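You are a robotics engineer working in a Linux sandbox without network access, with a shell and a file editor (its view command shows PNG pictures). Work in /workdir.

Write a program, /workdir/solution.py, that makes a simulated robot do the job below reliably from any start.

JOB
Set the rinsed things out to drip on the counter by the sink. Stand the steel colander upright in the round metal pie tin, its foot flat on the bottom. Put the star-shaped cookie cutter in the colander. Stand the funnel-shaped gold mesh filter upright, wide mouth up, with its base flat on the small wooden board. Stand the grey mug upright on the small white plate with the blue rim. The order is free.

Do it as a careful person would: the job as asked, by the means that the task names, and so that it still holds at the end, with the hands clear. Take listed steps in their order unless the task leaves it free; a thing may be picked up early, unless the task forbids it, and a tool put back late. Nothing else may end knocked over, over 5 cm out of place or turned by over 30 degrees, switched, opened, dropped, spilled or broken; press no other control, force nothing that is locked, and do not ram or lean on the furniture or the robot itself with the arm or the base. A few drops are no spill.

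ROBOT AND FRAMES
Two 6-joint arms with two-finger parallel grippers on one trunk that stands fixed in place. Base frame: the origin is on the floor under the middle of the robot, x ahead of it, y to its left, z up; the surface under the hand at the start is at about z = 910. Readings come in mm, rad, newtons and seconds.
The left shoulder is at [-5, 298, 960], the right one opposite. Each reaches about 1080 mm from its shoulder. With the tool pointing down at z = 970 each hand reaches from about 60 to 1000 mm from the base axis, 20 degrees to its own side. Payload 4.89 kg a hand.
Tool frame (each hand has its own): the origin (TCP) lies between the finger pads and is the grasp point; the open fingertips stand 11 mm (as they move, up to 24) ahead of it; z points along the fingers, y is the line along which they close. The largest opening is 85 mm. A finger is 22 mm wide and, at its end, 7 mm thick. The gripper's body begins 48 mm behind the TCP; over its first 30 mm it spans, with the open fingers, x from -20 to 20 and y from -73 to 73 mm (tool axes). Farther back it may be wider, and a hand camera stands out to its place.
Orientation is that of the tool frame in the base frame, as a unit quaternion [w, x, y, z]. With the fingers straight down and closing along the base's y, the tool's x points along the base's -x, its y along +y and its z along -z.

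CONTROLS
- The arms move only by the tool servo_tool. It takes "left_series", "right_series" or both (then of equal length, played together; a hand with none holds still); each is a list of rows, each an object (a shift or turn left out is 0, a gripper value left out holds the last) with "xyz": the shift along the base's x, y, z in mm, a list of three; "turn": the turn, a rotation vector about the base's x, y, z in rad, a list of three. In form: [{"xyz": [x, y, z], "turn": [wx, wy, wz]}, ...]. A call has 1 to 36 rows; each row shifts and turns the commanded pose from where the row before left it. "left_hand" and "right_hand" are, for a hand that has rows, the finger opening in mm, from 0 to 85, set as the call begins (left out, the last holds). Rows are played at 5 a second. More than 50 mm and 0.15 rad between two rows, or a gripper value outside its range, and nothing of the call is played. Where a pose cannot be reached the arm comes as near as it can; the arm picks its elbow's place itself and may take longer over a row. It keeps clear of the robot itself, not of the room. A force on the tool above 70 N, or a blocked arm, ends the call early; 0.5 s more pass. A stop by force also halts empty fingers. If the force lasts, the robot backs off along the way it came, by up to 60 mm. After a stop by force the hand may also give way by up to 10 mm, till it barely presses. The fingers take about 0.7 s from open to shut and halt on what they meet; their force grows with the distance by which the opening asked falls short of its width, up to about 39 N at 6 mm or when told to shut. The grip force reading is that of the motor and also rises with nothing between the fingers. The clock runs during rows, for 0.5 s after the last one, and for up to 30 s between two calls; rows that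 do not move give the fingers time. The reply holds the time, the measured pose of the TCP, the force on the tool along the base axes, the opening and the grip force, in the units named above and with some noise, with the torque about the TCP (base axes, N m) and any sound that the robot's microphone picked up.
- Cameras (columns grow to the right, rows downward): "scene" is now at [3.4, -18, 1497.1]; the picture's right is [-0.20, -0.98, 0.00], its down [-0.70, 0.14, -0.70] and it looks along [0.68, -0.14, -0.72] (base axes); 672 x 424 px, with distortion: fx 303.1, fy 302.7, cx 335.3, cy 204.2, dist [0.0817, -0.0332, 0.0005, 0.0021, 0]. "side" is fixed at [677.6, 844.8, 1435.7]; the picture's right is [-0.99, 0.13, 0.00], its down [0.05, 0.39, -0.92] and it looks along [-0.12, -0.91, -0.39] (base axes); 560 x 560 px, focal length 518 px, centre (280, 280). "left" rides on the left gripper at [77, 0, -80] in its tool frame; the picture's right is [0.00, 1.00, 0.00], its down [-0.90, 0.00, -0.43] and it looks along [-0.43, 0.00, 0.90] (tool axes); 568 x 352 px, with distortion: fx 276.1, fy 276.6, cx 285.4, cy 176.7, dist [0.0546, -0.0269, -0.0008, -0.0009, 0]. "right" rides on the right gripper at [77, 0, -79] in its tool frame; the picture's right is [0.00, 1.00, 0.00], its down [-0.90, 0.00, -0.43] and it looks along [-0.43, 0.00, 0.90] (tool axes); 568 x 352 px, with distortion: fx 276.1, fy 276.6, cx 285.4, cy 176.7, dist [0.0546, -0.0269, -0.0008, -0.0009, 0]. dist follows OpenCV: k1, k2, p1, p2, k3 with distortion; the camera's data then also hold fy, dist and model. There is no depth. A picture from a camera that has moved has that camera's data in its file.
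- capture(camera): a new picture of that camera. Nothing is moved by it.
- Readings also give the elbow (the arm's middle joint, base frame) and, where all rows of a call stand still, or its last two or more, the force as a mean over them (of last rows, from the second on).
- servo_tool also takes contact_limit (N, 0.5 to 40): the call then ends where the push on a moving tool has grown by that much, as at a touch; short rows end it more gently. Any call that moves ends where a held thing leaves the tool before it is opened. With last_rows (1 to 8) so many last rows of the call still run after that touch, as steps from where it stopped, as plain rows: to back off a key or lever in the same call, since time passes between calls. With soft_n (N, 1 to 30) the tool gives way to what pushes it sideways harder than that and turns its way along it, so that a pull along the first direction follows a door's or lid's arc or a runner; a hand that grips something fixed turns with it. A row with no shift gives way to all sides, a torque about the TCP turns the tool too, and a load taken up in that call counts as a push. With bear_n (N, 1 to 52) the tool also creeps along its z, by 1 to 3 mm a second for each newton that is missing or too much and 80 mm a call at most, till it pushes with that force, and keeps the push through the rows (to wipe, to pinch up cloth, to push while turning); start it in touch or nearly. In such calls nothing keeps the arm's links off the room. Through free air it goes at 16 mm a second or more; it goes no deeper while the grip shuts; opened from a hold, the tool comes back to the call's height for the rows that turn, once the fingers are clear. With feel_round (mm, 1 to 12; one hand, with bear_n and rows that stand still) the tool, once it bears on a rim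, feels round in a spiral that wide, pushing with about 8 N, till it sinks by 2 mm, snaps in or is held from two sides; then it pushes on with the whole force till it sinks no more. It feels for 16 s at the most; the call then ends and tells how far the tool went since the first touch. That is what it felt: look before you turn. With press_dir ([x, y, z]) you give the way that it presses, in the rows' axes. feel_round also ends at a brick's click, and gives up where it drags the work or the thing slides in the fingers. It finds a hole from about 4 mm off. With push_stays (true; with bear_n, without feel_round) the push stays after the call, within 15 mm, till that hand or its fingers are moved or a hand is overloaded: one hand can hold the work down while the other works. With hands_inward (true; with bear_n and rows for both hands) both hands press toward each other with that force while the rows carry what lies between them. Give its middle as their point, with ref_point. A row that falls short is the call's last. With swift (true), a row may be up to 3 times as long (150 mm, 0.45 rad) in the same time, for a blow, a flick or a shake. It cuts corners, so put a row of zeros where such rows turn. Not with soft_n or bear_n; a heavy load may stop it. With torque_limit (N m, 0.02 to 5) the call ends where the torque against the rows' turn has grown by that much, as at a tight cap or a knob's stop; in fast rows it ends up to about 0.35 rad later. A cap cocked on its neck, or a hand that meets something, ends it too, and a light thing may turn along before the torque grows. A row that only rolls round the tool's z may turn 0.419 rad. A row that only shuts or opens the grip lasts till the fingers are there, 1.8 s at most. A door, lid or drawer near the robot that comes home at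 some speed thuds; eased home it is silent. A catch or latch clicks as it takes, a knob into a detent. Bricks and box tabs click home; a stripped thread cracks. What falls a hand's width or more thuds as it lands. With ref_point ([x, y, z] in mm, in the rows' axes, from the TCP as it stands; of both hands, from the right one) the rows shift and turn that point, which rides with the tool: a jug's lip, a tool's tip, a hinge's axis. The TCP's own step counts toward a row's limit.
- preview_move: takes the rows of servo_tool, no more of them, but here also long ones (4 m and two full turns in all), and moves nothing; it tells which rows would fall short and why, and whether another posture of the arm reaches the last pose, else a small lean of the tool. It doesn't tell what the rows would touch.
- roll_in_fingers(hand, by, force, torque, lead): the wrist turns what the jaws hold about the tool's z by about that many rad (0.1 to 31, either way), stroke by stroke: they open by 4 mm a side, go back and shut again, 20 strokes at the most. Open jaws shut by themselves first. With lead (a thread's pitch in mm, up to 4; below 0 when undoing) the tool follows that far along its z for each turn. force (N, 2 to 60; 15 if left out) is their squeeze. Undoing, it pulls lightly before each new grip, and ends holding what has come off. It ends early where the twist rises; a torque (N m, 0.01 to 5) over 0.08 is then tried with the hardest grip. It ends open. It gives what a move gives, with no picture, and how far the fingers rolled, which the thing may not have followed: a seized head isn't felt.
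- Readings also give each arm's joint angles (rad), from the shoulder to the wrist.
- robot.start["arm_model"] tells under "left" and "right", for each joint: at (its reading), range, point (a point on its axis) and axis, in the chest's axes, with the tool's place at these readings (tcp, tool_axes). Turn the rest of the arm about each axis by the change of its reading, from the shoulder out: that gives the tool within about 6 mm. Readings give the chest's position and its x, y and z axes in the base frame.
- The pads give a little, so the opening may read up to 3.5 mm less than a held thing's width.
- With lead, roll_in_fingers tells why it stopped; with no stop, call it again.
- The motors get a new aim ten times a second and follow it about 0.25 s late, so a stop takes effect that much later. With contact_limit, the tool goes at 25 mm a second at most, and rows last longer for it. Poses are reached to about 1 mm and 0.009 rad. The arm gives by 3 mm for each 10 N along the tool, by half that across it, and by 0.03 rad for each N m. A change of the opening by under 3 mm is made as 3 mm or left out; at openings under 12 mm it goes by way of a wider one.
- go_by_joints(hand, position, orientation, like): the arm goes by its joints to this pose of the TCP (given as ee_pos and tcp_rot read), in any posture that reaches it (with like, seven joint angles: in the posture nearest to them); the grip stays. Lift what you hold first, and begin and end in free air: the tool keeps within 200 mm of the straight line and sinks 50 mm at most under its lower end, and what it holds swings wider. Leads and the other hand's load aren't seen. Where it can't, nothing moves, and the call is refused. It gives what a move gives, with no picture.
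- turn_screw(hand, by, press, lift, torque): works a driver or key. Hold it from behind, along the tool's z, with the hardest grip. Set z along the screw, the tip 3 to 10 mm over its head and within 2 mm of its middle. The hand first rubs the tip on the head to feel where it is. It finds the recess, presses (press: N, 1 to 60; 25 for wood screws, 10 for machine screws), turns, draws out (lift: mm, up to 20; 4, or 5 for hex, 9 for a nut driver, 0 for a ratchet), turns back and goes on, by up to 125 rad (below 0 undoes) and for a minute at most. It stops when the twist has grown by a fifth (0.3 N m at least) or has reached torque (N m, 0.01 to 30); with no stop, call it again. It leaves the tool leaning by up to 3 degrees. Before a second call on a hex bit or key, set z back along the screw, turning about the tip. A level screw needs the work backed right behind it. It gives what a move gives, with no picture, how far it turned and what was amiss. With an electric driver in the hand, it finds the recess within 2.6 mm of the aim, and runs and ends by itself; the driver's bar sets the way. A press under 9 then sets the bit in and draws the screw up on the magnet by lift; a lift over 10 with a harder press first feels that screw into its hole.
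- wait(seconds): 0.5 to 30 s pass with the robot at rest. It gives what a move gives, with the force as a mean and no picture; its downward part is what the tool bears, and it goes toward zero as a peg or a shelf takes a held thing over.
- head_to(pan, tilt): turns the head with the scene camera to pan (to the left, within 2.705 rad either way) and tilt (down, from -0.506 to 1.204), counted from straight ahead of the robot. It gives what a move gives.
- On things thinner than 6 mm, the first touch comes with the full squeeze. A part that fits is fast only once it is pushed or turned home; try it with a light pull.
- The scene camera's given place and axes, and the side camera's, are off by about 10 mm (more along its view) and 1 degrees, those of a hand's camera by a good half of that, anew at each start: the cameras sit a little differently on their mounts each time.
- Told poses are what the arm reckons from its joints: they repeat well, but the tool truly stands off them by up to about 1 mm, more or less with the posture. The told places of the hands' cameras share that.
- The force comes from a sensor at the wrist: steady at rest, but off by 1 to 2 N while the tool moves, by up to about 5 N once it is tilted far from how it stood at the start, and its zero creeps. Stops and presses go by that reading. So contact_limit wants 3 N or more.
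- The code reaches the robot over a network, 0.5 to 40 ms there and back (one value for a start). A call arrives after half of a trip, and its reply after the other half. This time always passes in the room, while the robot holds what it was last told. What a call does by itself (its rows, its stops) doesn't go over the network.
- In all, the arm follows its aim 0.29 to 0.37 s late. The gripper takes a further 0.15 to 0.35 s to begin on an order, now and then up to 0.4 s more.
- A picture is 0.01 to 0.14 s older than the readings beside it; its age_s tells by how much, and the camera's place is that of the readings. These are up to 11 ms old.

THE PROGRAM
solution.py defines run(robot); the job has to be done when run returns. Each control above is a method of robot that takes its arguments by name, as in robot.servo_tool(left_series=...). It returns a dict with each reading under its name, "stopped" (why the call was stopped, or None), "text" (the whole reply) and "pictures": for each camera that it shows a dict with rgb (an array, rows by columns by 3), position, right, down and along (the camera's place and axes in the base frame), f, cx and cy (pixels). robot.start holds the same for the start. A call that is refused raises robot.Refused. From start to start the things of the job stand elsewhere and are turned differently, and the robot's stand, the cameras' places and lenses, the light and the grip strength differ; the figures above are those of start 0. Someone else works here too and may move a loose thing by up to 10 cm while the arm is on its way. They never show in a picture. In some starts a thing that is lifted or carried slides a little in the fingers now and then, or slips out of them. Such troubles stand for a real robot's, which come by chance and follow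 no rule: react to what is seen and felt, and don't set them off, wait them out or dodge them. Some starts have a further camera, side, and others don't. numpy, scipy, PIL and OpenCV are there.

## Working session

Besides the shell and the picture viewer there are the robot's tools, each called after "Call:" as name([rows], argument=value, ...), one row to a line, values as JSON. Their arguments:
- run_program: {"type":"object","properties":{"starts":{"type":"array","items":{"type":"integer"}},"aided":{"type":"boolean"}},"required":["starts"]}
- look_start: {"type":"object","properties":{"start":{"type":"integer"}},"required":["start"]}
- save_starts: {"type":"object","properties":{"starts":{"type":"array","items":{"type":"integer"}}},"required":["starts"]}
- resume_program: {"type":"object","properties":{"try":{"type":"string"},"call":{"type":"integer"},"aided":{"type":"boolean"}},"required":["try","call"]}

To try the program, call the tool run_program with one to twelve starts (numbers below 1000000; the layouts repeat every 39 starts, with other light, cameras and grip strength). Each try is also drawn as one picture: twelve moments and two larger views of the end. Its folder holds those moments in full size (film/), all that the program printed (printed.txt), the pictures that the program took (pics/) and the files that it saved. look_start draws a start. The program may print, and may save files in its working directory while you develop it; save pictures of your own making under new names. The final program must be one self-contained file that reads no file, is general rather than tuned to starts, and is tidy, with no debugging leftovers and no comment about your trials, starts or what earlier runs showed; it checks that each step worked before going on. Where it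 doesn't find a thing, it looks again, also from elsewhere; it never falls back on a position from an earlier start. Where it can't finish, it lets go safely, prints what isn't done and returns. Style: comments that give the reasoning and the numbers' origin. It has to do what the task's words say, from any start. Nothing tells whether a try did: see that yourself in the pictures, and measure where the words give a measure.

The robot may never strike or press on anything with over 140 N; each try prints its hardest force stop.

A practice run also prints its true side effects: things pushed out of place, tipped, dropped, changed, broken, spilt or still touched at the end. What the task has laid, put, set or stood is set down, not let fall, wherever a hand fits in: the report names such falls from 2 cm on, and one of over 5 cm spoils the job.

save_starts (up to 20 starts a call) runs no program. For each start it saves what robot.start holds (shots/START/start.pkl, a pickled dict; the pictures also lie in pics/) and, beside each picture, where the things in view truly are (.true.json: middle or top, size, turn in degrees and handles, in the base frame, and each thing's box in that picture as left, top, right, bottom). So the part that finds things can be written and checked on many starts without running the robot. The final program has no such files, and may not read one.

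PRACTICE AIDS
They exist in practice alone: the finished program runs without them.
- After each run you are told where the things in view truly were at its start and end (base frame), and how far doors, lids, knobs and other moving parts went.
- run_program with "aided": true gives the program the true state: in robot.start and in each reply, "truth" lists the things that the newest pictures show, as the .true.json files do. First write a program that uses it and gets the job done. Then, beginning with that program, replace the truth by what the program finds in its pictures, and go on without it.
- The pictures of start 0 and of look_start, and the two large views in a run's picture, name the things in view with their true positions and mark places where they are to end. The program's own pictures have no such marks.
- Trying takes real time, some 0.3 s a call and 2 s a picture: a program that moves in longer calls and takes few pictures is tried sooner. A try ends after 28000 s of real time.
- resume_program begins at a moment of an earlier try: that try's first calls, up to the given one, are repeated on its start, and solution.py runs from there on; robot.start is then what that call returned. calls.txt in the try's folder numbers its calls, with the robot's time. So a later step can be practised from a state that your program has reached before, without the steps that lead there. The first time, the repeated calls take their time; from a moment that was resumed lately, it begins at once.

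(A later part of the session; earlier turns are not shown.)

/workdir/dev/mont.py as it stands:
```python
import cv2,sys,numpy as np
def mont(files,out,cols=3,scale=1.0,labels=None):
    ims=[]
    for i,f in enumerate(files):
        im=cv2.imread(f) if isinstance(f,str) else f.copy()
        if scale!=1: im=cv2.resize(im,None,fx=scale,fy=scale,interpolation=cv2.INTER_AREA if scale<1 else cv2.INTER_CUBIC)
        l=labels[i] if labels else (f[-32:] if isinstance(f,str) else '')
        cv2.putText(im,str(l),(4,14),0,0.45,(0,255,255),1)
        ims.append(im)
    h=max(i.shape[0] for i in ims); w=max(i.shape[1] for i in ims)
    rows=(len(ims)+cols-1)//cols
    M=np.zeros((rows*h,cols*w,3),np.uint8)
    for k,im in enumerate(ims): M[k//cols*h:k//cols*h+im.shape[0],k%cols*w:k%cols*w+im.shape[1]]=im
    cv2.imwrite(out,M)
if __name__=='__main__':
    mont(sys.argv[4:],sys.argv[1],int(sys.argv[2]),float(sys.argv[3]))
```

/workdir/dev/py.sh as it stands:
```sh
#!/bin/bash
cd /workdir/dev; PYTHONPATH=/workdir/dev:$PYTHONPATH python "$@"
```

```bash
cd /workdir/dev; cat parts/p8_job.py; cat x6.py; cat show2.py
```

```text
# ---------------------------------------------------------------- the job

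# How far the middle of a thing may be from that of its holder: the flat bottom's radius less
# the foot's.  The cutter only has to be inside the bowl.
LEEWAY = {"colander": 9.0, "mug": 13.0, "filter": 38.0, "cutter": 60.0}
STRETCH = 140.0              # a load is looked at after so many mm
ROUNDS, TRIES = 4, 3         # passes over the whole job, and tries at one thing in each pass


def in_place(thing, target):
    """Whether a thing stands flat on the bottom of its holder."""
    if thing.pose is None or target.pose is None:
        return False
    offset = thing.place - seat(target)
    # Heights are seen to 3 mm; a held cutter may hang lower than is known.  What is
    # reckoned 10 mm under the bottom has been lowered in vain.
    above = 5 + SAG["cutter"] * (thing.name == "cutter")
    return (np.linalg.norm(offset[:2]) < LEEWAY[thing.name] and -10 < offset[2] < above
            and lean(thing.footing) < 2 * ASKEW)


def stretches(path):
    """The stances after the first along a path, with more put in where its legs are long."""
    return [stance for a, b in zip(path, path[1:]) for stance in
            np.linspace(a, b, int(np.linalg.norm((b - a) * STANCE_MM) / STRETCH) + 2)[1:]]


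def hangs_at(thing, stance):
    """Whether a load is level and at a stance, to half the gap that plans keep round it."""
    return lean(thing.footing) < rad(3) and np.linalg.norm(thing.place - stance[:3]) < SAFE_GAP / 2


class Errand:
    """One try at taking a thing to its holder."""

    def __init__(self, eyes, thing, target):
        self.eyes, self.rig, self.world = eyes, eyes.rig, eyes.world
        self.thing, self.target = thing, target
        self.load = self.view = None
        self.returning = False

    def do(self):
        """Till it is seen to have worked, the thing counts as doubted and the grip as failed."""
        thing, world = self.thing, self.world
        self.approach()
        world.doubted.add(thing)
        world.failed.append(thing.pose @ self.load.grip.tool)
        self.expect_thing()
        try:
            self.take()
            self.lift()
            self.set_on_target()
        except Trouble as trouble:
            if self.load.trail:
                world.astray.add(thing)
                if not isinstance(trouble, Slipped):
                    self.put_back()
                self.reckon_at(world.ground(thing.place))
            raise
        finally:
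            self.let_go()
        world.astray.discard(thing)
        self.reckon_at(seat(self.target)[2])
        self.expect_thing()
        if not in_place(thing, self.target):
            raise Trouble(f"the {thing.name} shifted when it was let go")
        world.doubted.discard(thing)
        world.failed.pop()

    def reckon_at(self, height):
        """Take it that the thing has come to stand at this height."""
        x, y, _, yaw = self.thing.stance
        self.world.move(self.thing, self.thing.pose_at(np.array([x, y, height, yaw])))

    def approach(self):
        """Choose a hand and a grip, and bring the open fingers before the thing."""
        for self.load in plan_loads(self.world, self.thing, self.target):
            grip = self.load.grip
            with contextlib.suppress(NoRoom):
                self.rig.go(self.load.hand, backed(self.thing.pose @ grip.tool, grip.way_in),
                            grip.opening)
                return
        raise Stuck(f"no hand has room to take the {self.thing.name} to the {self.target.name}")

    def expect_thing(self):
        """Take a picture, and check that the thing is where it is thought to be."""
        self.view = self.eyes.snap(self.load.hand)
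        if not self.eyes.confirm(self.thing, self.view):
            raise Trouble(f"the {self.thing.name} is not seen where it should be")

    def reach_in(self, *short):
        """Bring the open fingers to the grip, by way of stops that are so far short of it."""
        rig, hand = self.rig, self.load.hand
        for goal in backed(self.thing.pose @ self.load.grip.tool, np.array([*short, 0.0])):
            # The pads pass with 3 mm to spare at least, so smaller corrections are left out.
            if apart(rig.tool(hand), goal)[0] > 3 and rig.glide(hand, goal, contact_limit=TOUCH):
                raise Trouble(f"the fingers met something on their way to the {self.thing.name}")

    def take(self):
        """Go round the wall with open fingers, look again, and shut them."""
        rig, thing, hand, grip = self.rig, self.thing, self.load.hand, self.load.grip
        self.reach_in(grip.way_in)
        self.expect_thing()
        self.reach_in()
        self.load.in_hand, self.load.sight = inv(rig.tool(hand)) @ thing.pose, (self.view, thing.pose)
        self.eyes.vouched.discard(thing)
        rig.open_to(hand, 0)
        # The pads give by up to 3.5 mm, and a curved wall may sit askew between them.
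        if abs(rig.width(hand) - grip.closed) > 9:
            raise Trouble(f"the fingers shut to {rig.width(hand):.0f} mm on the {thing.name}")
        self.look()

    def lift(self):
        """Raise the load, and right it if it leant or lay."""
        poses, stance = way_up(self.thing)
        self.load.trail.append(stance)
        for where in poses[:-1]:
            self.rig.glide(self.load.hand, where @ inv(self.load.in_hand))
            self.look()
        self.hold_at(stance)

    def look(self):
        """Take a picture, and bring the pose of the load in the fingers up to date."""
        # Shut fingers read under 1 mm when empty, and 4 on the thinnest wall.
        if self.rig.width(self.load.hand) < max(2, self.load.grip.closed - 12):
            raise Slipped(f"the {self.thing.name} is not in the fingers")
        self.view = self.eyes.snap(self.load.hand)
        if not self.eyes.follow_load(self.load, self.view) and not self.returning:
            raise Trouble(f"the {self.thing.name} has shifted in the fingers, and it is not plain how")

    def shift(self, stance, pace, **options):
        """Move the load straight to a stance, and look."""
        load, start = self.load, self.thing.stance
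        start[3] += 2 * np.pi * round((stance[3] - start[3]) / (2 * np.pi))     # the short way round
        try:
            self.rig.travel(load.hand, [start, stance], load.tool_at, pace, **options)
        finally:
            self.world.move(self.thing, self.rig.tool(load.hand) @ load.in_hand)
        self.look()

    def hold_at(self, stance):
        """Bring the load upright to a stance close by; it may sag in the pinch meanwhile."""
        for _ in range(4):
            self.rig.glide(self.load.hand, self.load.tool_at(stance))
            self.look()
            if hangs_at(self.thing, stance):
                return
        raise Trouble(f"the {self.thing.name} does not stay level")

    def carry(self):
        """Bring the load over the target in stretches; where it has slid, level it and plan anew."""
        for _ in range(5):
            path = plan_delivery(self.world, self.load, self.target, self.thing.stance)
            for stance in stretches(path):
                self.shift(stance, STEADY)
                self.load.trail.append(stance)
                if not hangs_at(self.thing, stance):
                    self.hold_at(stance)
                    break
            else:
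                return
        raise Trouble(f"the {self.thing.name} keeps sliding in the fingers")

    def lower(self, foot):
        """Bring the load upright over this place and down till it touches, the last of it creeping."""
        load, now = self.load, self.thing.stance
        for height, pace in ((now[2], SLOW), (foot[2] + load.sag, SLOW), (foot[2] - 12, CREEP)):
            goal = load.tool_at(np.r_[foot[:2], min(height, now[2]), now[3]])
            if self.rig.glide(load.hand, goal, pace, contact_limit=TOUCH):
                break
        self.world.move(self.thing, self.rig.tool(load.hand) @ load.in_hand)
        self.look()
        self.eyes.note("touch", self.thing, self.thing.place[2] - foot[2], self.thing.pose)

    def set_on_target(self):
        """Carry the load over the target and lower it till it stands there, still held."""
        thing, target = self.thing, self.target
        for _ in range(4):
            self.carry()
            if self.eyes.confirm(target, self.view):
                hover = thing.stance
                self.lower(seat(target))
                # From inside the colander its rim is out of sight, but it cannot have left then.
                seen = target.name == "colander" or self.eyes.confirm(target, self.view)
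                if seen and in_place(thing, target):
                    return
                self.hold_at(np.r_[thing.place[:2], hover[2:]])
            self.regain_target()
        raise Trouble(f"the {thing.name} does not come to stand on the {target.name}")

    def regain_target(self):
        """Find a target that may have been moved; the load backs away if it blocks the view."""
        trail, area = self.load.trail, self.eyes.around(self.target.place, NUDGE + 30)
        self.world.doubted.add(self.target)
        while not self.eyes.find(self.target, [self.view], area):
            if len(trail) < 2:
                raise Trouble(f"the {self.target.name} is not seen where it should be")
            trail.pop()
            self.shift(trail[-1], SLOW, contact_limit=TOUCH)

    def put_back(self):
        """Feel back along the way that the load came, and set it down where it stood."""
        self.returning = True
        with contextlib.suppress(Trouble):
            self.look()
            for stance in self.load.trail[::-1]:
                self.shift(stance, SLOW, contact_limit=TOUCH)
        with contextlib.suppress(Trouble):
            self.look()
            self.lower(np.r_[self.thing.place[:2], self.world.ground(self.thing.place)])

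    def let_go(self):
        """Open, and draw the fingers out the way they came, as far as there is room."""
        rig, hand, grip = self.rig, self.load.hand, self.load.grip
        with contextlib.suppress(Slipped):
            rig.open_to(hand, grip.opening)
        for share in (1, 0.7, 0.4):
            with contextlib.suppress(NoRoom):
                rig.glide(hand, backed(rig.tool(hand), share * grip.way_in), contact_limit=2 * TOUCH)
                return


class Detour(Errand):
    """An errand to a free spot on the counter, of which there is nothing to be seen."""

    def set_on_target(self):
        self.carry()
        self.lower(self.target.place)
        if not in_place(self.thing, self.target):
            raise Trouble(f"the {self.thing.name} does not come to stand on the counter")


class Job:
    """Runs the four errands, and again those that a later look finds undone."""

    def __init__(self, robot):
        self.world = World()
        self.rig = Rig(robot, self.world)
        self.eyes = Eyes(self.rig, self.world)
        things = self.world.things
        self.pairs = [(things[name], things[goal]) for name, goal in GOALS.items()]

    def left_to_do(self):
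        return [(thing, target) for thing, target in self.pairs
                if self.world.doubted & {thing, target} or not in_place(thing, target)]

    def deliver(self, thing, target):
        """Take a thing to its holder; by way of free spots while no grip has room at both ends."""
        for _ in range(TRIES):
            with contextlib.suppress(Stuck):
                Errand(self.eyes, thing, target).do()
                return
            if in_place(thing, target):
                return
            Detour(self.eyes, thing, plan_detour(self.world, thing, target)).do()

    def attend_to(self, thing, target):
        """Get a thing onto its holder; after any trouble, look anew and try again."""
        for _ in range(TRIES):
            try:
                for each in (thing, target):
                    if each in self.world.doubted:
                        self.eyes.hunt(each)
                # What fell into its place is taken up once more and set down.
                if thing in self.world.astray or not in_place(thing, target):
                    self.deliver(thing, target)
                return
            except Stuck as trouble:
                print(f"{trouble}; it has to wait")
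                return
            except Trouble as trouble:
                print(f"{trouble}; looking again")

    def inspect(self):
        """A fresh look at all that is thought to be done: it may have been moved since."""
        self.eyes.vouched.clear()
        for thing, target in self.pairs:
            if (thing, target) not in self.left_to_do():
                view = self.eyes.look_closely(thing)
                # The colander is looked at in its own turn.
                for each in (thing,) if target.name in GOALS else (target, thing):
                    if not self.eyes.confirm(each, view):
                        self.world.doubted.add(each)

    def work(self):
        self.eyes.survey()
        for _ in range(ROUNDS):
            for thing, target in self.left_to_do():
                self.attend_to(thing, target)
            self.inspect()
            if not self.left_to_do():
                return


def run(robot):
    """Do the job, fold both arms away, and say what is not done."""
    job = Job(robot)
    try:
        job.work()
    except Trouble as trouble:
        print("stopped:", trouble)
    for hand in INWARD:
        with contextlib.suppress(Trouble):
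            job.rig.park(hand)
    for thing, target in job.left_to_do():
        print(f"not done: the {thing.name} is not known to be on the {target.name}")


# harness: put the cutter in a corner first, then do the job
def _corner(job):
    w=job.world; c=w.things['cutter']; tg=w.things['colander']; here=c.pose
    rng=np.random.default_rng(int(abs(c.place[0]*1000)))
    zones=[(200,340,-60,40),(330,470,-60,30),(480,575,-20,160)]
    zone=zones[rng.integers(3)]
    steep=rng.random()<0.55
    for k in range(1200):
        if k==900: steep=False
        if k%100==99: zone=zones[rng.integers(3)]
        place=apply(w.kitchen,np.array([[rng.uniform(*zone[:2]),rng.uniform(*zone[2:]),COUNTER]]))[0]
        c.pose=pose(place,here[:3,:3]); pts=apply(c.pose,c.balls[0])
        ok=min(box_gap(w.kitchen@f,h,r,pts).min() for f,h,r in FURNITURE)>7 and min(o.gap(np.vstack([pts,place+UP])).min() for o in w.known() if o is not c)>10 and not any(o.covers(place) for o in w.known() if o is not c)
        if ok:
            R=[room_to_take(w,'right',c,g).max() for g in grips_for(c)]; ok=max(R)>7 and (not steep or max(R[:2])<2)
        ok=ok and not any(plan_loads(w,c,tg))
        c.pose=here
        if not ok: continue
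        spot=Thing("counter",[(0,0)],0.,0.,pose=pose(place))
        if not any(plan_loads(w,c,spot)): continue
        print('HARNESS: to',w.in_kitchen(place).round())
        try: Detour(job.eyes,c,spot).do()
        except Trouble as x: print('HARNESS:',x)
        print('HARNESS: at',w.in_kitchen(c.place).round(),'t',job.rig.reply['t'])
        job.rig.park('right'); w.doubted.add(c); return
    print('HARNESS: none')
_survey=Eyes.survey; _init=Job.__init__; _approach=Errand.approach
def _init2(self,robot):
    _init(self,robot); self.eyes.job=self
def _survey2(self):
    _survey(self); _corner(self.job)
def _approach2(self):
    _approach(self)
    if self.thing.name=='cutter':
        g=self.load.grip; T=self.thing.pose@g.tool
        print(f"  to {self.target.name}: slant {180-np.degrees(lean(T)):.0f} {'up' if T[2,0]>0 else 'down'} w{g.closed:.0f}/{g.opening:.0f} room {room_to_take(self.world,self.load.hand,self.thing,[g])[0]:.0f}")
Job.__init__=_init2; Eyes.survey=_survey2; Errand.approach=_approach2
def _work(self):
    self.eyes.survey(); self.attend_to(*self.pairs[0]); self.pairs=self.pairs[:1]
Job.work=_work
from show import *
ims=[]
for a in sys.argv[1:]:
    d,k=a.split(':'); k=int(k); S,L,N,mounts=views(d); p=S[k]; v=view(p,mounts); w=M.World()
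    im=np.clip((p['rgb']/np.percentile(p['rgb'],98))**0.7*235,0,255).astype(np.uint8)
    b=M.hand_balls(v.width); b=b[b[:,0]<40]; v.paint_balls(v.blocked,M.apply(v.tool,b[:,:3]),b[:,3]); v.blocked=cv2.dilate(v.blocked,np.ones((5,5)))
    for kind,n,score,T,shot,*_ in N:
        if shot==k and T is not None and kind in('load','confirm'): draw(im,v,M.close_outline(w.things[n],T,v),T,1,(255,0,0),v.blocked)
    cv2.putText(im,a[9:],(4,16),0,.6,(255,255,0),2); ims.append(im[...,::-1].copy())
mont(ims,'/workdir/dev/m1.png',2 if len(ims)<5 else 3,1)
```

```bash
cd /workdir/dev; cat parts/p3_see.py | sed -n 1,260p; grep -n "def darkness" -A28 parts/p4_find.py; grep -n "def close_outline" -A40 parts/p4_find.py; grep -n "CREDIBLE" parts/p[0-4]*
```

```text
# ---------------------------------------------------------------- pictures and outlines
# Everything is found by its edges, in logarithmic channels: their steps do not
# change with the brightness or the colour cast of a camera.

LIGHT, WARMTH = 0, 1


@dataclass
class Outline:
    """Points on edges, in the frame of what they belong to."""
    points: np.ndarray
    along: np.ndarray        # the way that the edge runs
    across: np.ndarray       # the way across it
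    channel: np.ndarray
    rise: np.ndarray         # +1 or -1 if the channel rises or falls that way, 0 if either
    aside: np.ndarray        # for tubes: their flanks are seen this far beside the points

    def __add__(self, other):
        return Outline(*map(np.concatenate, zip(vars(self).values(), vars(other).values())))

    def __getitem__(self, which):
        return Outline(*(part[which] for part in vars(self).values()))

    def moved(self, frame):
        return replace(self, points=apply(frame, self.points), along=self.along @ frame[:3, :3].T,
                       across=self.across @ frame[:3, :3].T)


def edge(points, channel=LIGHT, rise=0, aside=0.0, face=UP):
    """An outline through these points; across is to its right, seen from the face's side."""
    along = unit(np.gradient(points, axis=0))
    same = np.ones(len(points), int)
    return Outline(points, along, unit(np.cross(along, face)),
                   same * channel, same * rise, same * float(aside))


def sides(corners, step, **kind):
    """Straight edges between corners, without the corners themselves."""
    legs = [edge(chain([a, b], step)[1:-1], **kind) for a, b in zip(corners, corners[1:])]
    return sum(legs[1:], legs[0])


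def tube(points, radius):
    """Both flanks of a tube through these points."""
    return edge(points, aside=radius) + edge(points, aside=-radius)


def pad_outline(width):
    """The light grey flanks of the two pads, which face the hand camera (tool frame)."""
    x, front, back, parts = 11.0, fingertip(width) - 2.9, fingertip(width) - 37.9, []
    for s in (-1, 1):
        inner, outer = s * (width / 2 + 1.3), s * (width / 2 + 6.6)
        face = np.array([s, 0.0, 0.0])
        # The short front edge gets more points: it alone keeps a fit from sliding along the pads.
        parts += [sides([(x, outer, front - 11), (x, outer, back), (x, inner, back),
                         (x, inner, front)], 1.2, rise=1, face=face),
                  sides([(x, inner, front), (x, outer, front)], 0.35, face=face)]
    return sum(parts[1:], parts[0])


class View:
    """One picture.  mount is the correction to the told camera pose, shared by its camera."""

    def __init__(self, picture, mount, tool=None, width=None):
        axes = np.array([picture["right"], picture["down"], picture["along"]], float).T
        self.told = pose(picture["position"], Rotation.from_matrix(axes).as_matrix())
        self.mount, self.tool, self.width = mount, tool, width
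        self.focal = np.array([picture["f"], picture.get("fy", picture["f"])])
        self.middle = np.array([picture["cx"], picture["cy"]])
        self.lens = picture.get("dist", np.zeros(5))
        rgb = cv2.GaussianBlur(np.asarray(picture["rgb"], np.float32), (0, 0), 0.7)
        # The added floor keeps the grain of dark parts from looking like edges.
        rgb += 3 + 0.2 * np.median(rgb)
        warmth = np.log((rgb[..., 0] + rgb[..., 1]) / (2 * rgb[..., 2]))
        self.channels = np.dstack([np.log(rgb.mean(-1)), warmth - np.median(warmth)])
        self.slopes = [slopes(self.channels[..., c], 0.7) for c in (LIGHT, WARMTH)]
        self.grain = np.array([np.median(np.linalg.norm(s, axis=-1)) for s in self.slopes])
        self.size = np.array(rgb.shape[1::-1])
        self.blocked = np.zeros(rgb.shape[:2], np.uint8)

    @property
    def pose(self):
        return self.told @ self.mount.pose

    def pixels(self, seen):
        """Pixels of points in camera axes; far off the picture for what the lens cannot see."""
        flat = seen[..., :2] / np.maximum(seen[..., 2:], 1e-3)
        x, y = flat[..., 0], flat[..., 1]
        k1, k2, p1, p2, k3 = self.lens
        r2 = np.minimum(x * x + y * y, 2.0)
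        grow = 1 + r2 * (k1 + r2 * (k2 + r2 * k3))
        skew = np.where(r2 < 2.0, 2 * (p1 * y + p2 * x), 0)
        bent = flat * (grow + skew)[..., None] + r2[..., None] * [p2, p1]
        return np.clip(bent * self.focal + self.middle, -3000, 3000).astype(np.float32)

    def project(self, points):
        return self.pixels((points - self.pose[:3, 3]) @ self.pose[:3, :3])

    def paint_balls(self, mask, centres, radii):
        """Mark in a mask what these balls cover."""
        seen = apply(inv(self.pose), centres)
        sphere = np.vstack([ring(np.cos(a), np.sin(a), 10) for a in (-1.1, -0.4, 0.4, 1.1)])
        for centre, radius in zip(seen, radii):
            if centre[2] > radius:
                self.paint_hull(mask, centre + 1.1 * radius * sphere)

    def paint_hull(self, mask, seen):
        """Mark in a mask the convex hull of points in camera axes."""
        seen = seen[seen[:, 2] > 5]
        if len(seen) > 2:
            cv2.fillConvexPoly(mask, cv2.convexHull(self.pixels(seen).astype(np.int32)), 1)

    def trace(self, outline, frame):
        """An outline in this picture: pixels, edge normals, and the points in camera axes."""
        local = inv(self.pose) @ frame
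        seen = apply(local, outline.points)
        pixels = self.pixels(seen)
        run, over = (self.pixels(apply(local, outline.points + way)) - pixels
                     for way in (outline.along, outline.across))
        normal = unit(run[..., ::-1] * [1, -1])
        normal *= np.where(dot(normal, over) < 0, -1, 1)[..., None]
        scale = self.focal[0] / np.maximum(seen[..., 2], 1e-3)
        return pixels + normal * (outline.aside * scale)[..., None], normal, seen

    def open_at(self, pixels, mask):
        """Which pixels lie in the picture and are not masked."""
        inside = ((pixels > 3) & (pixels < self.size - 4)).all(-1)
        return inside & (sample(mask, pixels, cv2.INTER_NEAREST) == 0)

    def support(self, outline, pixels, normal):
        """From -1 to 1: how well the picture bears an edge out at these pixels; clutter gives 0."""
        warm = outline.channel == WARMTH
        slope = np.where(warm[:, None], *(sample(self.slopes[c], pixels) for c in (WARMTH, LIGHT)))
        rise, total = dot(slope, normal), dot(slope, slope)
        full = total + (2 * self.grain[outline.channel] + FAINT)**2
        return np.where(outline.rise == 0, 2 * rise**2 - total,
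                        outline.rise * rise * np.abs(rise)) / full

    def match(self, outline, frame, mask):
        """Summed support for an outline at a pose (or batch), and how many points were seen."""
        pixels, normal, _ = self.trace(outline, frame)
        seen = self.open_at(pixels, mask)
        return (self.support(outline, pixels, normal) * seen).sum(-1), seen.sum(-1)


# Edges count once they are steeper than the grain and than 1 % a pixel.
FAINT = 0.01


def slopes(image, blur):
    """The change of an image for a pixel's step to the right and down."""
    image = cv2.GaussianBlur(image, (0, 0), blur)
    return np.dstack([cv2.Sobel(image, cv2.CV_32F, 1, 0), cv2.Sobel(image, cv2.CV_32F, 0, 1)]) / 8


def sample(image, pixels, how=cv2.INTER_LINEAR):
    """The values of an image at pixels of any batch shape."""
    maps = np.asarray(pixels, np.float32).reshape(-1, pixels.shape[-2], 2)
    values = cv2.remap(image, maps, None, how, borderMode=cv2.BORDER_REPLICATE)
    return values.reshape(pixels.shape[:-1] + image.shape[2:])


@dataclass(eq=False)
class Unknown:
    """A pose to be fitted, with how far each of x, y, z and the three turns may stray."""
    pose: np.ndarray
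    spread: tuple = (0,) * 6

    def __post_init__(self):
        self.prior = self.pose.copy()


@dataclass
class Sighting:
    """An outline that rides on an unknown pose, as one picture shows it outside a mask."""
    view: View
    what: Unknown
    outline: Outline
    mask: np.ndarray


def nearest_edges(sighting, reach):
    """Offsets (mm) from an outline to the best edges within reach, with their derivatives."""
    view, outline = sighting.view, sighting.outline
    pixels, normal, seen = view.trace(outline, sighting.what.pose)
    keep = view.open_at(pixels, sighting.mask)
    if not keep.any():
        return None
    outline, pixels, normal, seen = outline[keep], pixels[keep], normal[keep], seen[keep]
    scale = view.focal[0] / seen[:, 2]
    steps = np.linspace(-1, 1, 33)[:, None]
    span = np.clip(reach * scale, 1.5, 14)
    probes = pixels + (steps * span)[..., None] * normal
    rise = np.where(outline.channel == WARMTH,
                    *(dot(sample(view.slopes[c], probes), normal) for c in (WARMTH, LIGHT)))
    rise = np.where(outline.rise == 0, np.abs(rise), rise * outline.rise)
    support = view.support(outline, probes, normal)
    peak = (rise[1:-1] >= rise[2:]) & (rise[1:-1] > rise[:-2])
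    merit = (np.maximum(support, 0) * np.sqrt(np.abs(rise)) * np.exp(-1.5 * steps**2))[1:-1] * peak
    best, each = merit.argmax(0) + 1, np.arange(len(pixels))
    offset = steps[best, 0] * span / scale
    # An edge is good to half a pixel, and the outlines to about 0.7 mm.
    weight = np.maximum(support[best, each], 0) * (merit.max(0) > 0) / (0.5 + (0.5 / scale)**2)
    push = np.c_[normal, -dot(normal, seen[:, :2]) / seen[:, 2]]
    own = push @ (inv(view.pose) @ sighting.what.pose)[:3, :3]
    return (offset, weight, np.c_[own, np.cross(outline.points, own)],
            -np.c_[push, np.cross(seen, push)])


def fit(sightings, free, reaches=(5, 4, 3, 2.5, 2, 2)):
    """Move the free poses (things, kitchen, camera mounts) till the outlines lie on edges."""
    slot = {unknown: np.arange(6) + 6 * i for i, unknown in enumerate(free)}
    firmness = 1 / np.maximum(np.concatenate([u.spread for u in free]), 1e-6)**2
    for reach in reaches:
        strayed = [inv(u.prior) @ u.pose for u in free]
        matrix = np.diag(firmness)
        vector = -firmness * np.concatenate(
            [np.r_[s[:3, 3], turn_between(np.eye(3), s[:3, :3])] for s in strayed])
        for sighting in sightings:
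            found = nearest_edges(sighting, reach)
            if found is None:
                continue
            offset, weight, by_pose, by_mount = found
            # Errors along one outline hang together: it counts as 30 points at most.
            weight = weight / (1 + (2 * offset / reach)**2) * min(1, 30 / len(offset))
            rows = np.zeros((len(offset), len(vector)))
            for unknown, part in ((sighting.what, by_pose), (sighting.view.mount, by_mount)):
                if unknown in slot:
                    rows[:, slot[unknown]] = part
            matrix += rows.T @ (rows * weight[:, None])
            vector += rows.T @ (weight * offset)
        step = np.linalg.solve(matrix, vector)
        for unknown in free:
            move = step[slot[unknown]]
            unknown.pose = unknown.pose @ pose(move[:3], turn(move[3:]))


def fit_mount(view):
    """Find how a hand camera sits on its mount from where its picture shows the pads."""
    outline, clear = pad_outline(view.width), 0 * view.blocked
    # The camera may sit 12 mm to a side and, more along its view, 24 mm ahead or back.
    sideways, ahead = np.arange(-12, 12.1, 0.8), np.arange(-24, 24.1, 1.5)
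    shifts = np.array(list(itertools.product(sideways, sideways, ahead)))
    trials = shifted(view.tool, -shifts @ view.pose[:3, :3].T)
    scores = np.concatenate([view.match(outline[::2], part, clear)[0]
                             for part in np.array_split(trials, 8)])
    view.mount.pose = view.mount.pose @ pose(shifts[scores.argmax()])
    fit([Sighting(view, Unknown(view.tool), outline, clear)], [view.mount],
        (1.5, 1.5, 1.2, 1, 1, 1))


96:def darkness(sightings):
97-    """How much darker the cutter's inside is than its surroundings, on three quarters of them."""
98-    best = 0.0
99-    for sighting in sightings:
100-        view, frame = sighting.view, sighting.what.pose
101-        inside, around = (view.project(apply(frame, points))
102-                          for points in (ring(6, 12, 12), ring(46, 4, 24)))
103-        seen = view.open_at(around, sighting.mask)
104-        if view.open_at(inside, sighting.mask).all() and seen.sum() > 12:
105-            light = view.channels[..., LIGHT]
106-            best = max(best, np.percentile(sample(light, around)[seen], 25)
107-                       - sample(light, inside).mean())
108-    return best
109-
110-
111-def line(start, end, rise, step=20):
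112-    """One straight edge."""
113-    return sides([start, end], step, rise=rise)
114-
115-
116-# Edges as they lie in pictures averaged in each frame; rise tells which side is lighter.
117-KITCHEN_OUTLINE = sum([
118-    line((1, 0, 909), (1, 1500, 909), -1, 50),         # dark seam along the counter's front
119-    line((7, 0, 909), (7, 1500, 909), 1, 50),
120-    line((-220, 2, 915), (-10, 2, 915), -1),           # the same round the corner
121-    line((50, 800, 915), (50, 1500, 915), 1, 30),      # outside of the sink
122-    line((80, 764, 923), (560, 764, 923), -1),
123-    line((93, 820, 915), (93, 1160, 915), -1),         # first basin
124-    line((100, 809, 917), (455, 809, 917), 1),
204:def close_outline(thing, frame, view, handle=True):
205-    """The edges that a thing at this pose shows to a near camera."""
206-    if thing.name not in CLOSE_RINGS:
207-        return OUTLINES[thing.name]
208-    eye, outline = (inv(frame) @ view.pose)[:3, 3], CLOSE_RINGS[thing.name]
209-    if thing.name == "mug":
210-        return mug_outline(thing, eye, handle)
211-    outline = outline[~thing.hides(outline.points, eye)]
212-    if thing.name == "filter":
213-        return outline + flanks(eye, [(24.5, 3), (54.3, 65)], channel=WARMTH, rise=-1)
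214-    if thing.name == "colander":
215-        return outline + flanks(eye, [(88.3, 36), (95.6, 54), (102.2, 72), (108.3, 90), (113.7, 108)])
216-    return outline
217-
218-
219-# How far a thing can lean before it rolls over: the filter's side lies at 64 degrees.
220-STEEPEST = {"colander": 31, "filter": 76, "mug": 101, "cutter": 41}
221-
222-
223-def attitudes(thing):
224-    """Poses in which a thing may rest on the origin's level; its rim moves 9 mm between them."""
225-    step = min(9 / thing.radius, rad(10))
226-    rolls = rad(np.arange(0, 72, 12)) if thing.name == "cutter" else [0.0]
227-    axes = [turn(tilt * level(way)) @ yawed(roll)
228-            for tilt in np.arange(0, rad(STEEPEST[thing.name]), step) for roll in rolls
229-            for way in np.linspace(0, 2 * np.pi, int(2 * np.pi * np.sin(tilt) / step) + 1, False)]
230-    if thing.name == "cutter":       # it also stands on two of its points
231-        axes += [yawed(way) @ turn([0, -tilt, 0])
232-                 for tilt in rad([78, 90]) for way in rad(np.arange(0, 360, 6))]
233-    return [thing.resting(each) for each in axes]
234-
235-
236-def askew_guesses(thing, views, mask_of, place, reach):
237-    """Poses near a place in which the pictures may show a thing that leans or lies; best first."""
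238-    size, step = reach + thing.radius + thing.height / 2, 2.0 if thing.name == "cutter" else 3.0
239-    area = np.repeat(place[:2], 2) + size * np.array([-1, 1, -1, 1])
240-    charts = [Chart([view], mask_of, np.eye(4), area, step) for view in views]
241-    # It may rest on other things, up to the tin's rim.  Raised by so much, it shows
242-    # in each picture as it would on the counter, but farther from that camera.
243-    places = charts[0].places + np.multiply.outer(COUNTER + np.arange(0, 37, 4), UP)[:, None, None]
244-    allowed, cells = np.linalg.norm((places - place)[..., :2], axis=-1) < reach, []
parts/p4_find.py:143:CREDIBLE = {"colander": 0.4, "plate": 0.45, "filter": 0.45, "pie tin": 0.42, "board": 0.55,
parts/p4_find.py:145:CREDIBLE_CLOSE = {"colander": 0.25, "plate": 0.32, "filter": 0.38, "pie tin": 0.3, "board": 0.38,
parts/p4_find.py:147:CREDIBLE_ASKEW = {"colander": 0.3, "filter": 0.42, "mug": 0.39, "cutter": 0.3}
```

```bash
cd /workdir/dev; ./py.sh show2.py 025_start1:9 025_start5:10 025_start7:9 025_start13:10 025_start5:13 025_start7:12 025_start7:21 025_start27:8; cat show.py | head -40; cat t_z2.py
```

```text
from common import *
from mont import mont
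def tpose(t):
    T=true_pose(t); return T
def views(d):
    S,L=load_rec(d); N=pickle.load(open(f'/workdir/runs/{d}/notes.pkl','rb')); mounts={h:M.Unknown(T,M.ON_MOUNT) for h,T in N[-1][7].items()}
    return S,L,N,mounts
def view(p,mounts):
    v=M.View(p,mounts[p['cam']],p['tool'],p['width']); v.rgb=p['rgb']; return v
if __name__=='__main__':
    d=sys.argv[1]; S,L,N,mounts=views(d); ims=[]; sc=float(sys.argv[3]) if len(sys.argv)>3 else 1; over=(sys.argv[4] if len(sys.argv)>4 else 'te')
    for k in eval(sys.argv[2]):
        p=S[k]; v=view(p,mounts); g=np.clip((p['rgb']/np.percentile(p['rgb'],98))**0.7*235,0,255).astype(np.uint8)
        im=cv2.resize(g,None,fx=sc,fy=sc,interpolation=cv2.INTER_CUBIC)
        if 't' in over:
            for n,t in p['truth'].items(): draw(im,v,M.OUTLINES[n],tpose(t),sc,(0,255,0))
        if 'e' in over:
            for kind,n,score,T,shot,*_ in N:
                if shot==k and T is not None: draw(im,v,M.OUTLINES[n],T,sc,(255,0,0))
        cv2.putText(im,str(k),(4,16),0,.6,(255,255,0),2); ims.append(im[...,::-1].copy())
    mont(ims,'/workdir/dev/m1.png',2 if sc>1 or len(ims)<5 else 3,1)
from common import *
for d in ['024_start7','024_start9','024_start11','024_start0','024_start5','024_start13']:
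    S,L=pickle.load(open(f'/workdir/runs/{d}/rec.pkl','rb')); print(d); last=None; rows=[]
    for i,(n,a,o) in enumerate(L):
        t={x['name']:x for x in (o.get('truth') or [])}
        if 'colander' in t and n=='capture' and i>len(L)-16: rows.append((i+1,t['colander']['centre'],t['colander']['tilt'],t.get('star cookie cutter',{}).get('tilt')))
    print(rows)
```

View /workdir/dev/m1.png

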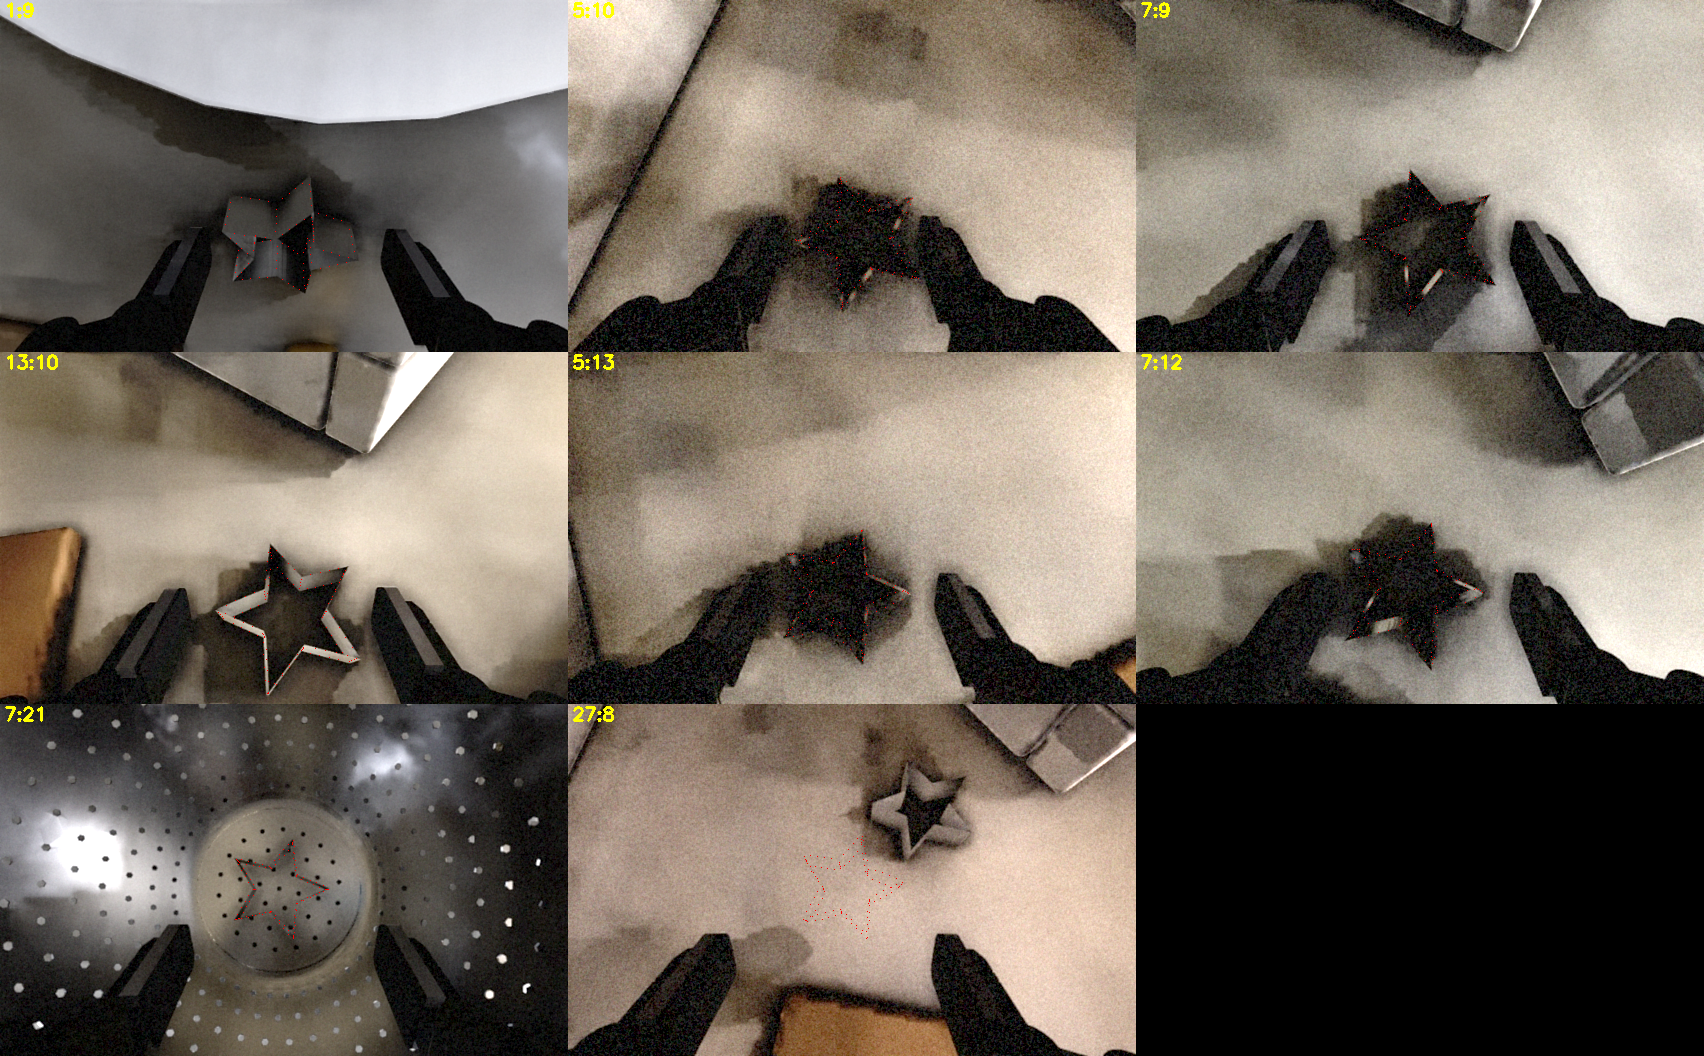

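```bash
cd /workdir/dev; cat common.py | head -60; sed -n 80,110p parts/p4_find.py; sed -n 140,150p parts/p4_find.py; ls /workdir/runs | grep -c . ; ls -d /workdir/runs/*/rec.pkl | sed 's/.*runs.//; s/_start.*//' | sort | uniq -c
```

```text
from vis import *
from base import quat_to_R
import tmpmod as M, time, os
np.set_printoptions(precision=1,suppress=True,linewidth=200)
NAME={'colander':'colander','pie tin':'pie tin','star cookie cutter':'cutter','mesh filter cone':'filter','small board':'board','grey mug':'mug','side plate':'plate'}
def true_pose(t):
    c=np.array(t['centre'],float); y=np.radians(t['yaw']); n=NAME[t['name']]
    if n=='mug':
        h=np.array(t['handles'][0])-c; y=np.arctan2(h[1],h[0]); c=c-18.7*M.level(y)
    if n=='cutter': c=c-2.9*M.level(y)
    c[2]=t['foot_top_z'][0]
    return M.pose(c,M.yawed(y))
def start_truth(s):
    T={}
    for f in glob.glob(f'/workdir/shots/{s}/pics/*.true.json'):
        for t in json.load(open(f))['things']:
            if t['name'] in NAME: T[NAME[t['name']]]=true_pose(t)
    return T
def start_views(s):
    st=pickle.load(open(f'/workdir/shots/{s}/start.pkl','rb')); V=[]
    cache=f'/workdir/dev/cache/m{s}.pkl'; C=pickle.load(open(cache,'rb')) if os.path.exists(cache) else {}
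    for h in ('left','right'):
        m=M.Unknown(np.eye(4),(3,3,7,.011,.011,.011))
        v=M.View(st['pictures'][h],m,M.pose(st[h+'_ee_pos'],quat_to_R(st[h+'_tcp_rot'])),st[h+'_width'])
        if h in C: m.pose=C[h]
        else: M.fit_mount(v); C[h]=m.pose
        b=M.hand_balls(v.width); b=b[b[:,0]<40]; v.paint_balls(v.blocked,M.apply(v.tool,b[:,:3]),b[:,3]); v.blocked=cv2.dilate(v.blocked,np.ones((9,9)))
        v.rgb=st['pictures'][h]['rgb']; V.append(v)
    os.makedirs('/workdir/dev/cache',exist_ok=True); pickle.dump(C,open(cache,'wb'))
    return V
def draw(im,v,o,T,s=1,col=(0,255,0),mask=None):
    px=v.trace(o,T)[0]
    if mask is not None: px=px[v.open_at(px,mask)]
    for u in px: cv2.circle(im,(int((u[0]+.5)*s),int((u[1]+.5)*s)),0 if s<2 else 1,col,-1)
OFF=pickle.load(open('/workdir/dev/off.pkl','rb'))
def world(s):
    w=M.World(); w.kitchen=M.pose(np.r_[OFF[s]+[322,-604],0])
    for n,T in start_truth(s).items(): w.things[n].pose=T
    w.surveyed=True; w.arms={h:(M.PARKED,85.) for h in M.INWARD}
    w.kitchen=M.pose(np.r_[OFF[s]+[322,-604],0])
    return w
def why(w,hand,tool,width):
    q=M.joints_for(hand,tool); _,c,r=M.arm_balls(hand,q,width); out=[]
    for i,(f,h,rd) in enumerate(M.FURNITURE+M.WORKTOPS):
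        g=M.box_gap(w.kitchen@f,h,rd,c)-r; out.append((g.min(),f'F{i}',g.argmin()))
    for n,t in w.things.items():
        g=(t.gap(c)-r)[M.PADS:]; out.append((g.min(),n,g.argmin()+M.PADS))
    return ' '.join(f'{n}:b{b}:{g:.0f}' for g,n,b in sorted(out)[:3])
def load_rec(d):
    S,L=pickle.load(open(f'/workdir/runs/{d}/rec.pkl','rb')); s=int(d.split('start')[1])
    have=os.path.exists(f'/workdir/shots/{s}/start.pkl')
    cur=dict(pickle.load(open(f'/workdir/shots/{s}/start.pkl','rb'))) if have else next(o for n,a,o in L if 'left_ee_pos' in o)
    k=0
    for i,(n,a,o) in enumerate(L):
        if 'left_ee_pos' in o: cur=o
        while k<len(S) and S[k]['call']==i+1:
            p=S[k]; k+=1; p['state']=p.get('state',cur); p['truth']={NAME[t['name']]:t for t in (p['reply'].get('truth') or []) if t['name'] in NAME}
            if p['cam'] in M.INWARD: h=p['cam']; p['tool']=M.pose(p['state'][h+'_ee_pos'],quat_to_R(p['state'][h+'_tcp_rot'])); p['width']=min(p['state'][h+'_width'],85.)
    if not have:
        from scipy.spatial.transform import Rotation as Rt

def changes(*ranges):
    """All poses with x, y, z and the three turns taken from these six lists."""
    grid = np.array(list(itertools.product(*ranges)), float)
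    return pose(grid[:, :3], turn(grid[:, 3:]))


def settle(sightings, trials):
    """Take the best of these changes to what is sighted, then fit it; returns its credit."""
    what = sightings[0].what
    what.pose = what.pose @ trials[credit(sightings, trials).argmax()]
    what.prior = what.pose
    fit(sightings, [what], (3, 2.5, 2, 2))
    return credit(sightings)


def darkness(sightings):
    """How much darker the cutter's inside is than its surroundings, on three quarters of them."""
    best = 0.0
    for sighting in sightings:
        view, frame = sighting.view, sighting.what.pose
        inside, around = (view.project(apply(frame, points))
                          for points in (ring(6, 12, 12), ring(46, 4, 24)))
        seen = view.open_at(around, sighting.mask)
        if view.open_at(inside, sighting.mask).all() and seen.sum() > 12:
            light = view.channels[..., LIGHT]
            best = max(best, np.percentile(sample(light, around)[seen], 25)
                       - sample(light, inside).mean())
    return best


}
# Thresholds, midway between the credit that a thing's own edges give and that of look-alike
# clutter: for the search from afar, for one near picture, and for a thing that leans or lies.
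CREDIBLE = {"colander": 0.4, "plate": 0.45, "filter": 0.45, "pie tin": 0.42, "board": 0.55,
            "mug": 0.38, "cutter": 0.22}
CREDIBLE_CLOSE = {"colander": 0.25, "plate": 0.32, "filter": 0.38, "pie tin": 0.3, "board": 0.38,
                  "mug": 0.35, "cutter": 0.23}
CREDIBLE_ASKEW = {"colander": 0.3, "filter": 0.42, "mug": 0.39, "cutter": 0.3}
# Outlines that are not round are tried in these yaws; handles are looked for afterwards.
YAWS = {"board": rad(np.arange(0, 180, 4)), "cutter": rad(np.arange(0, 72, 8))}
_loop = chain(COLANDER_LOOP, 4)[3:-3]
148
      1 006
     11 007
      1 008
      1 009
      6 010
      8 011
     12 012
     11 013
      8 014
      4 015
      6 016
     12 017
      6 018
      3 019
     12 020
     12 022
     10 024
     10 025
```

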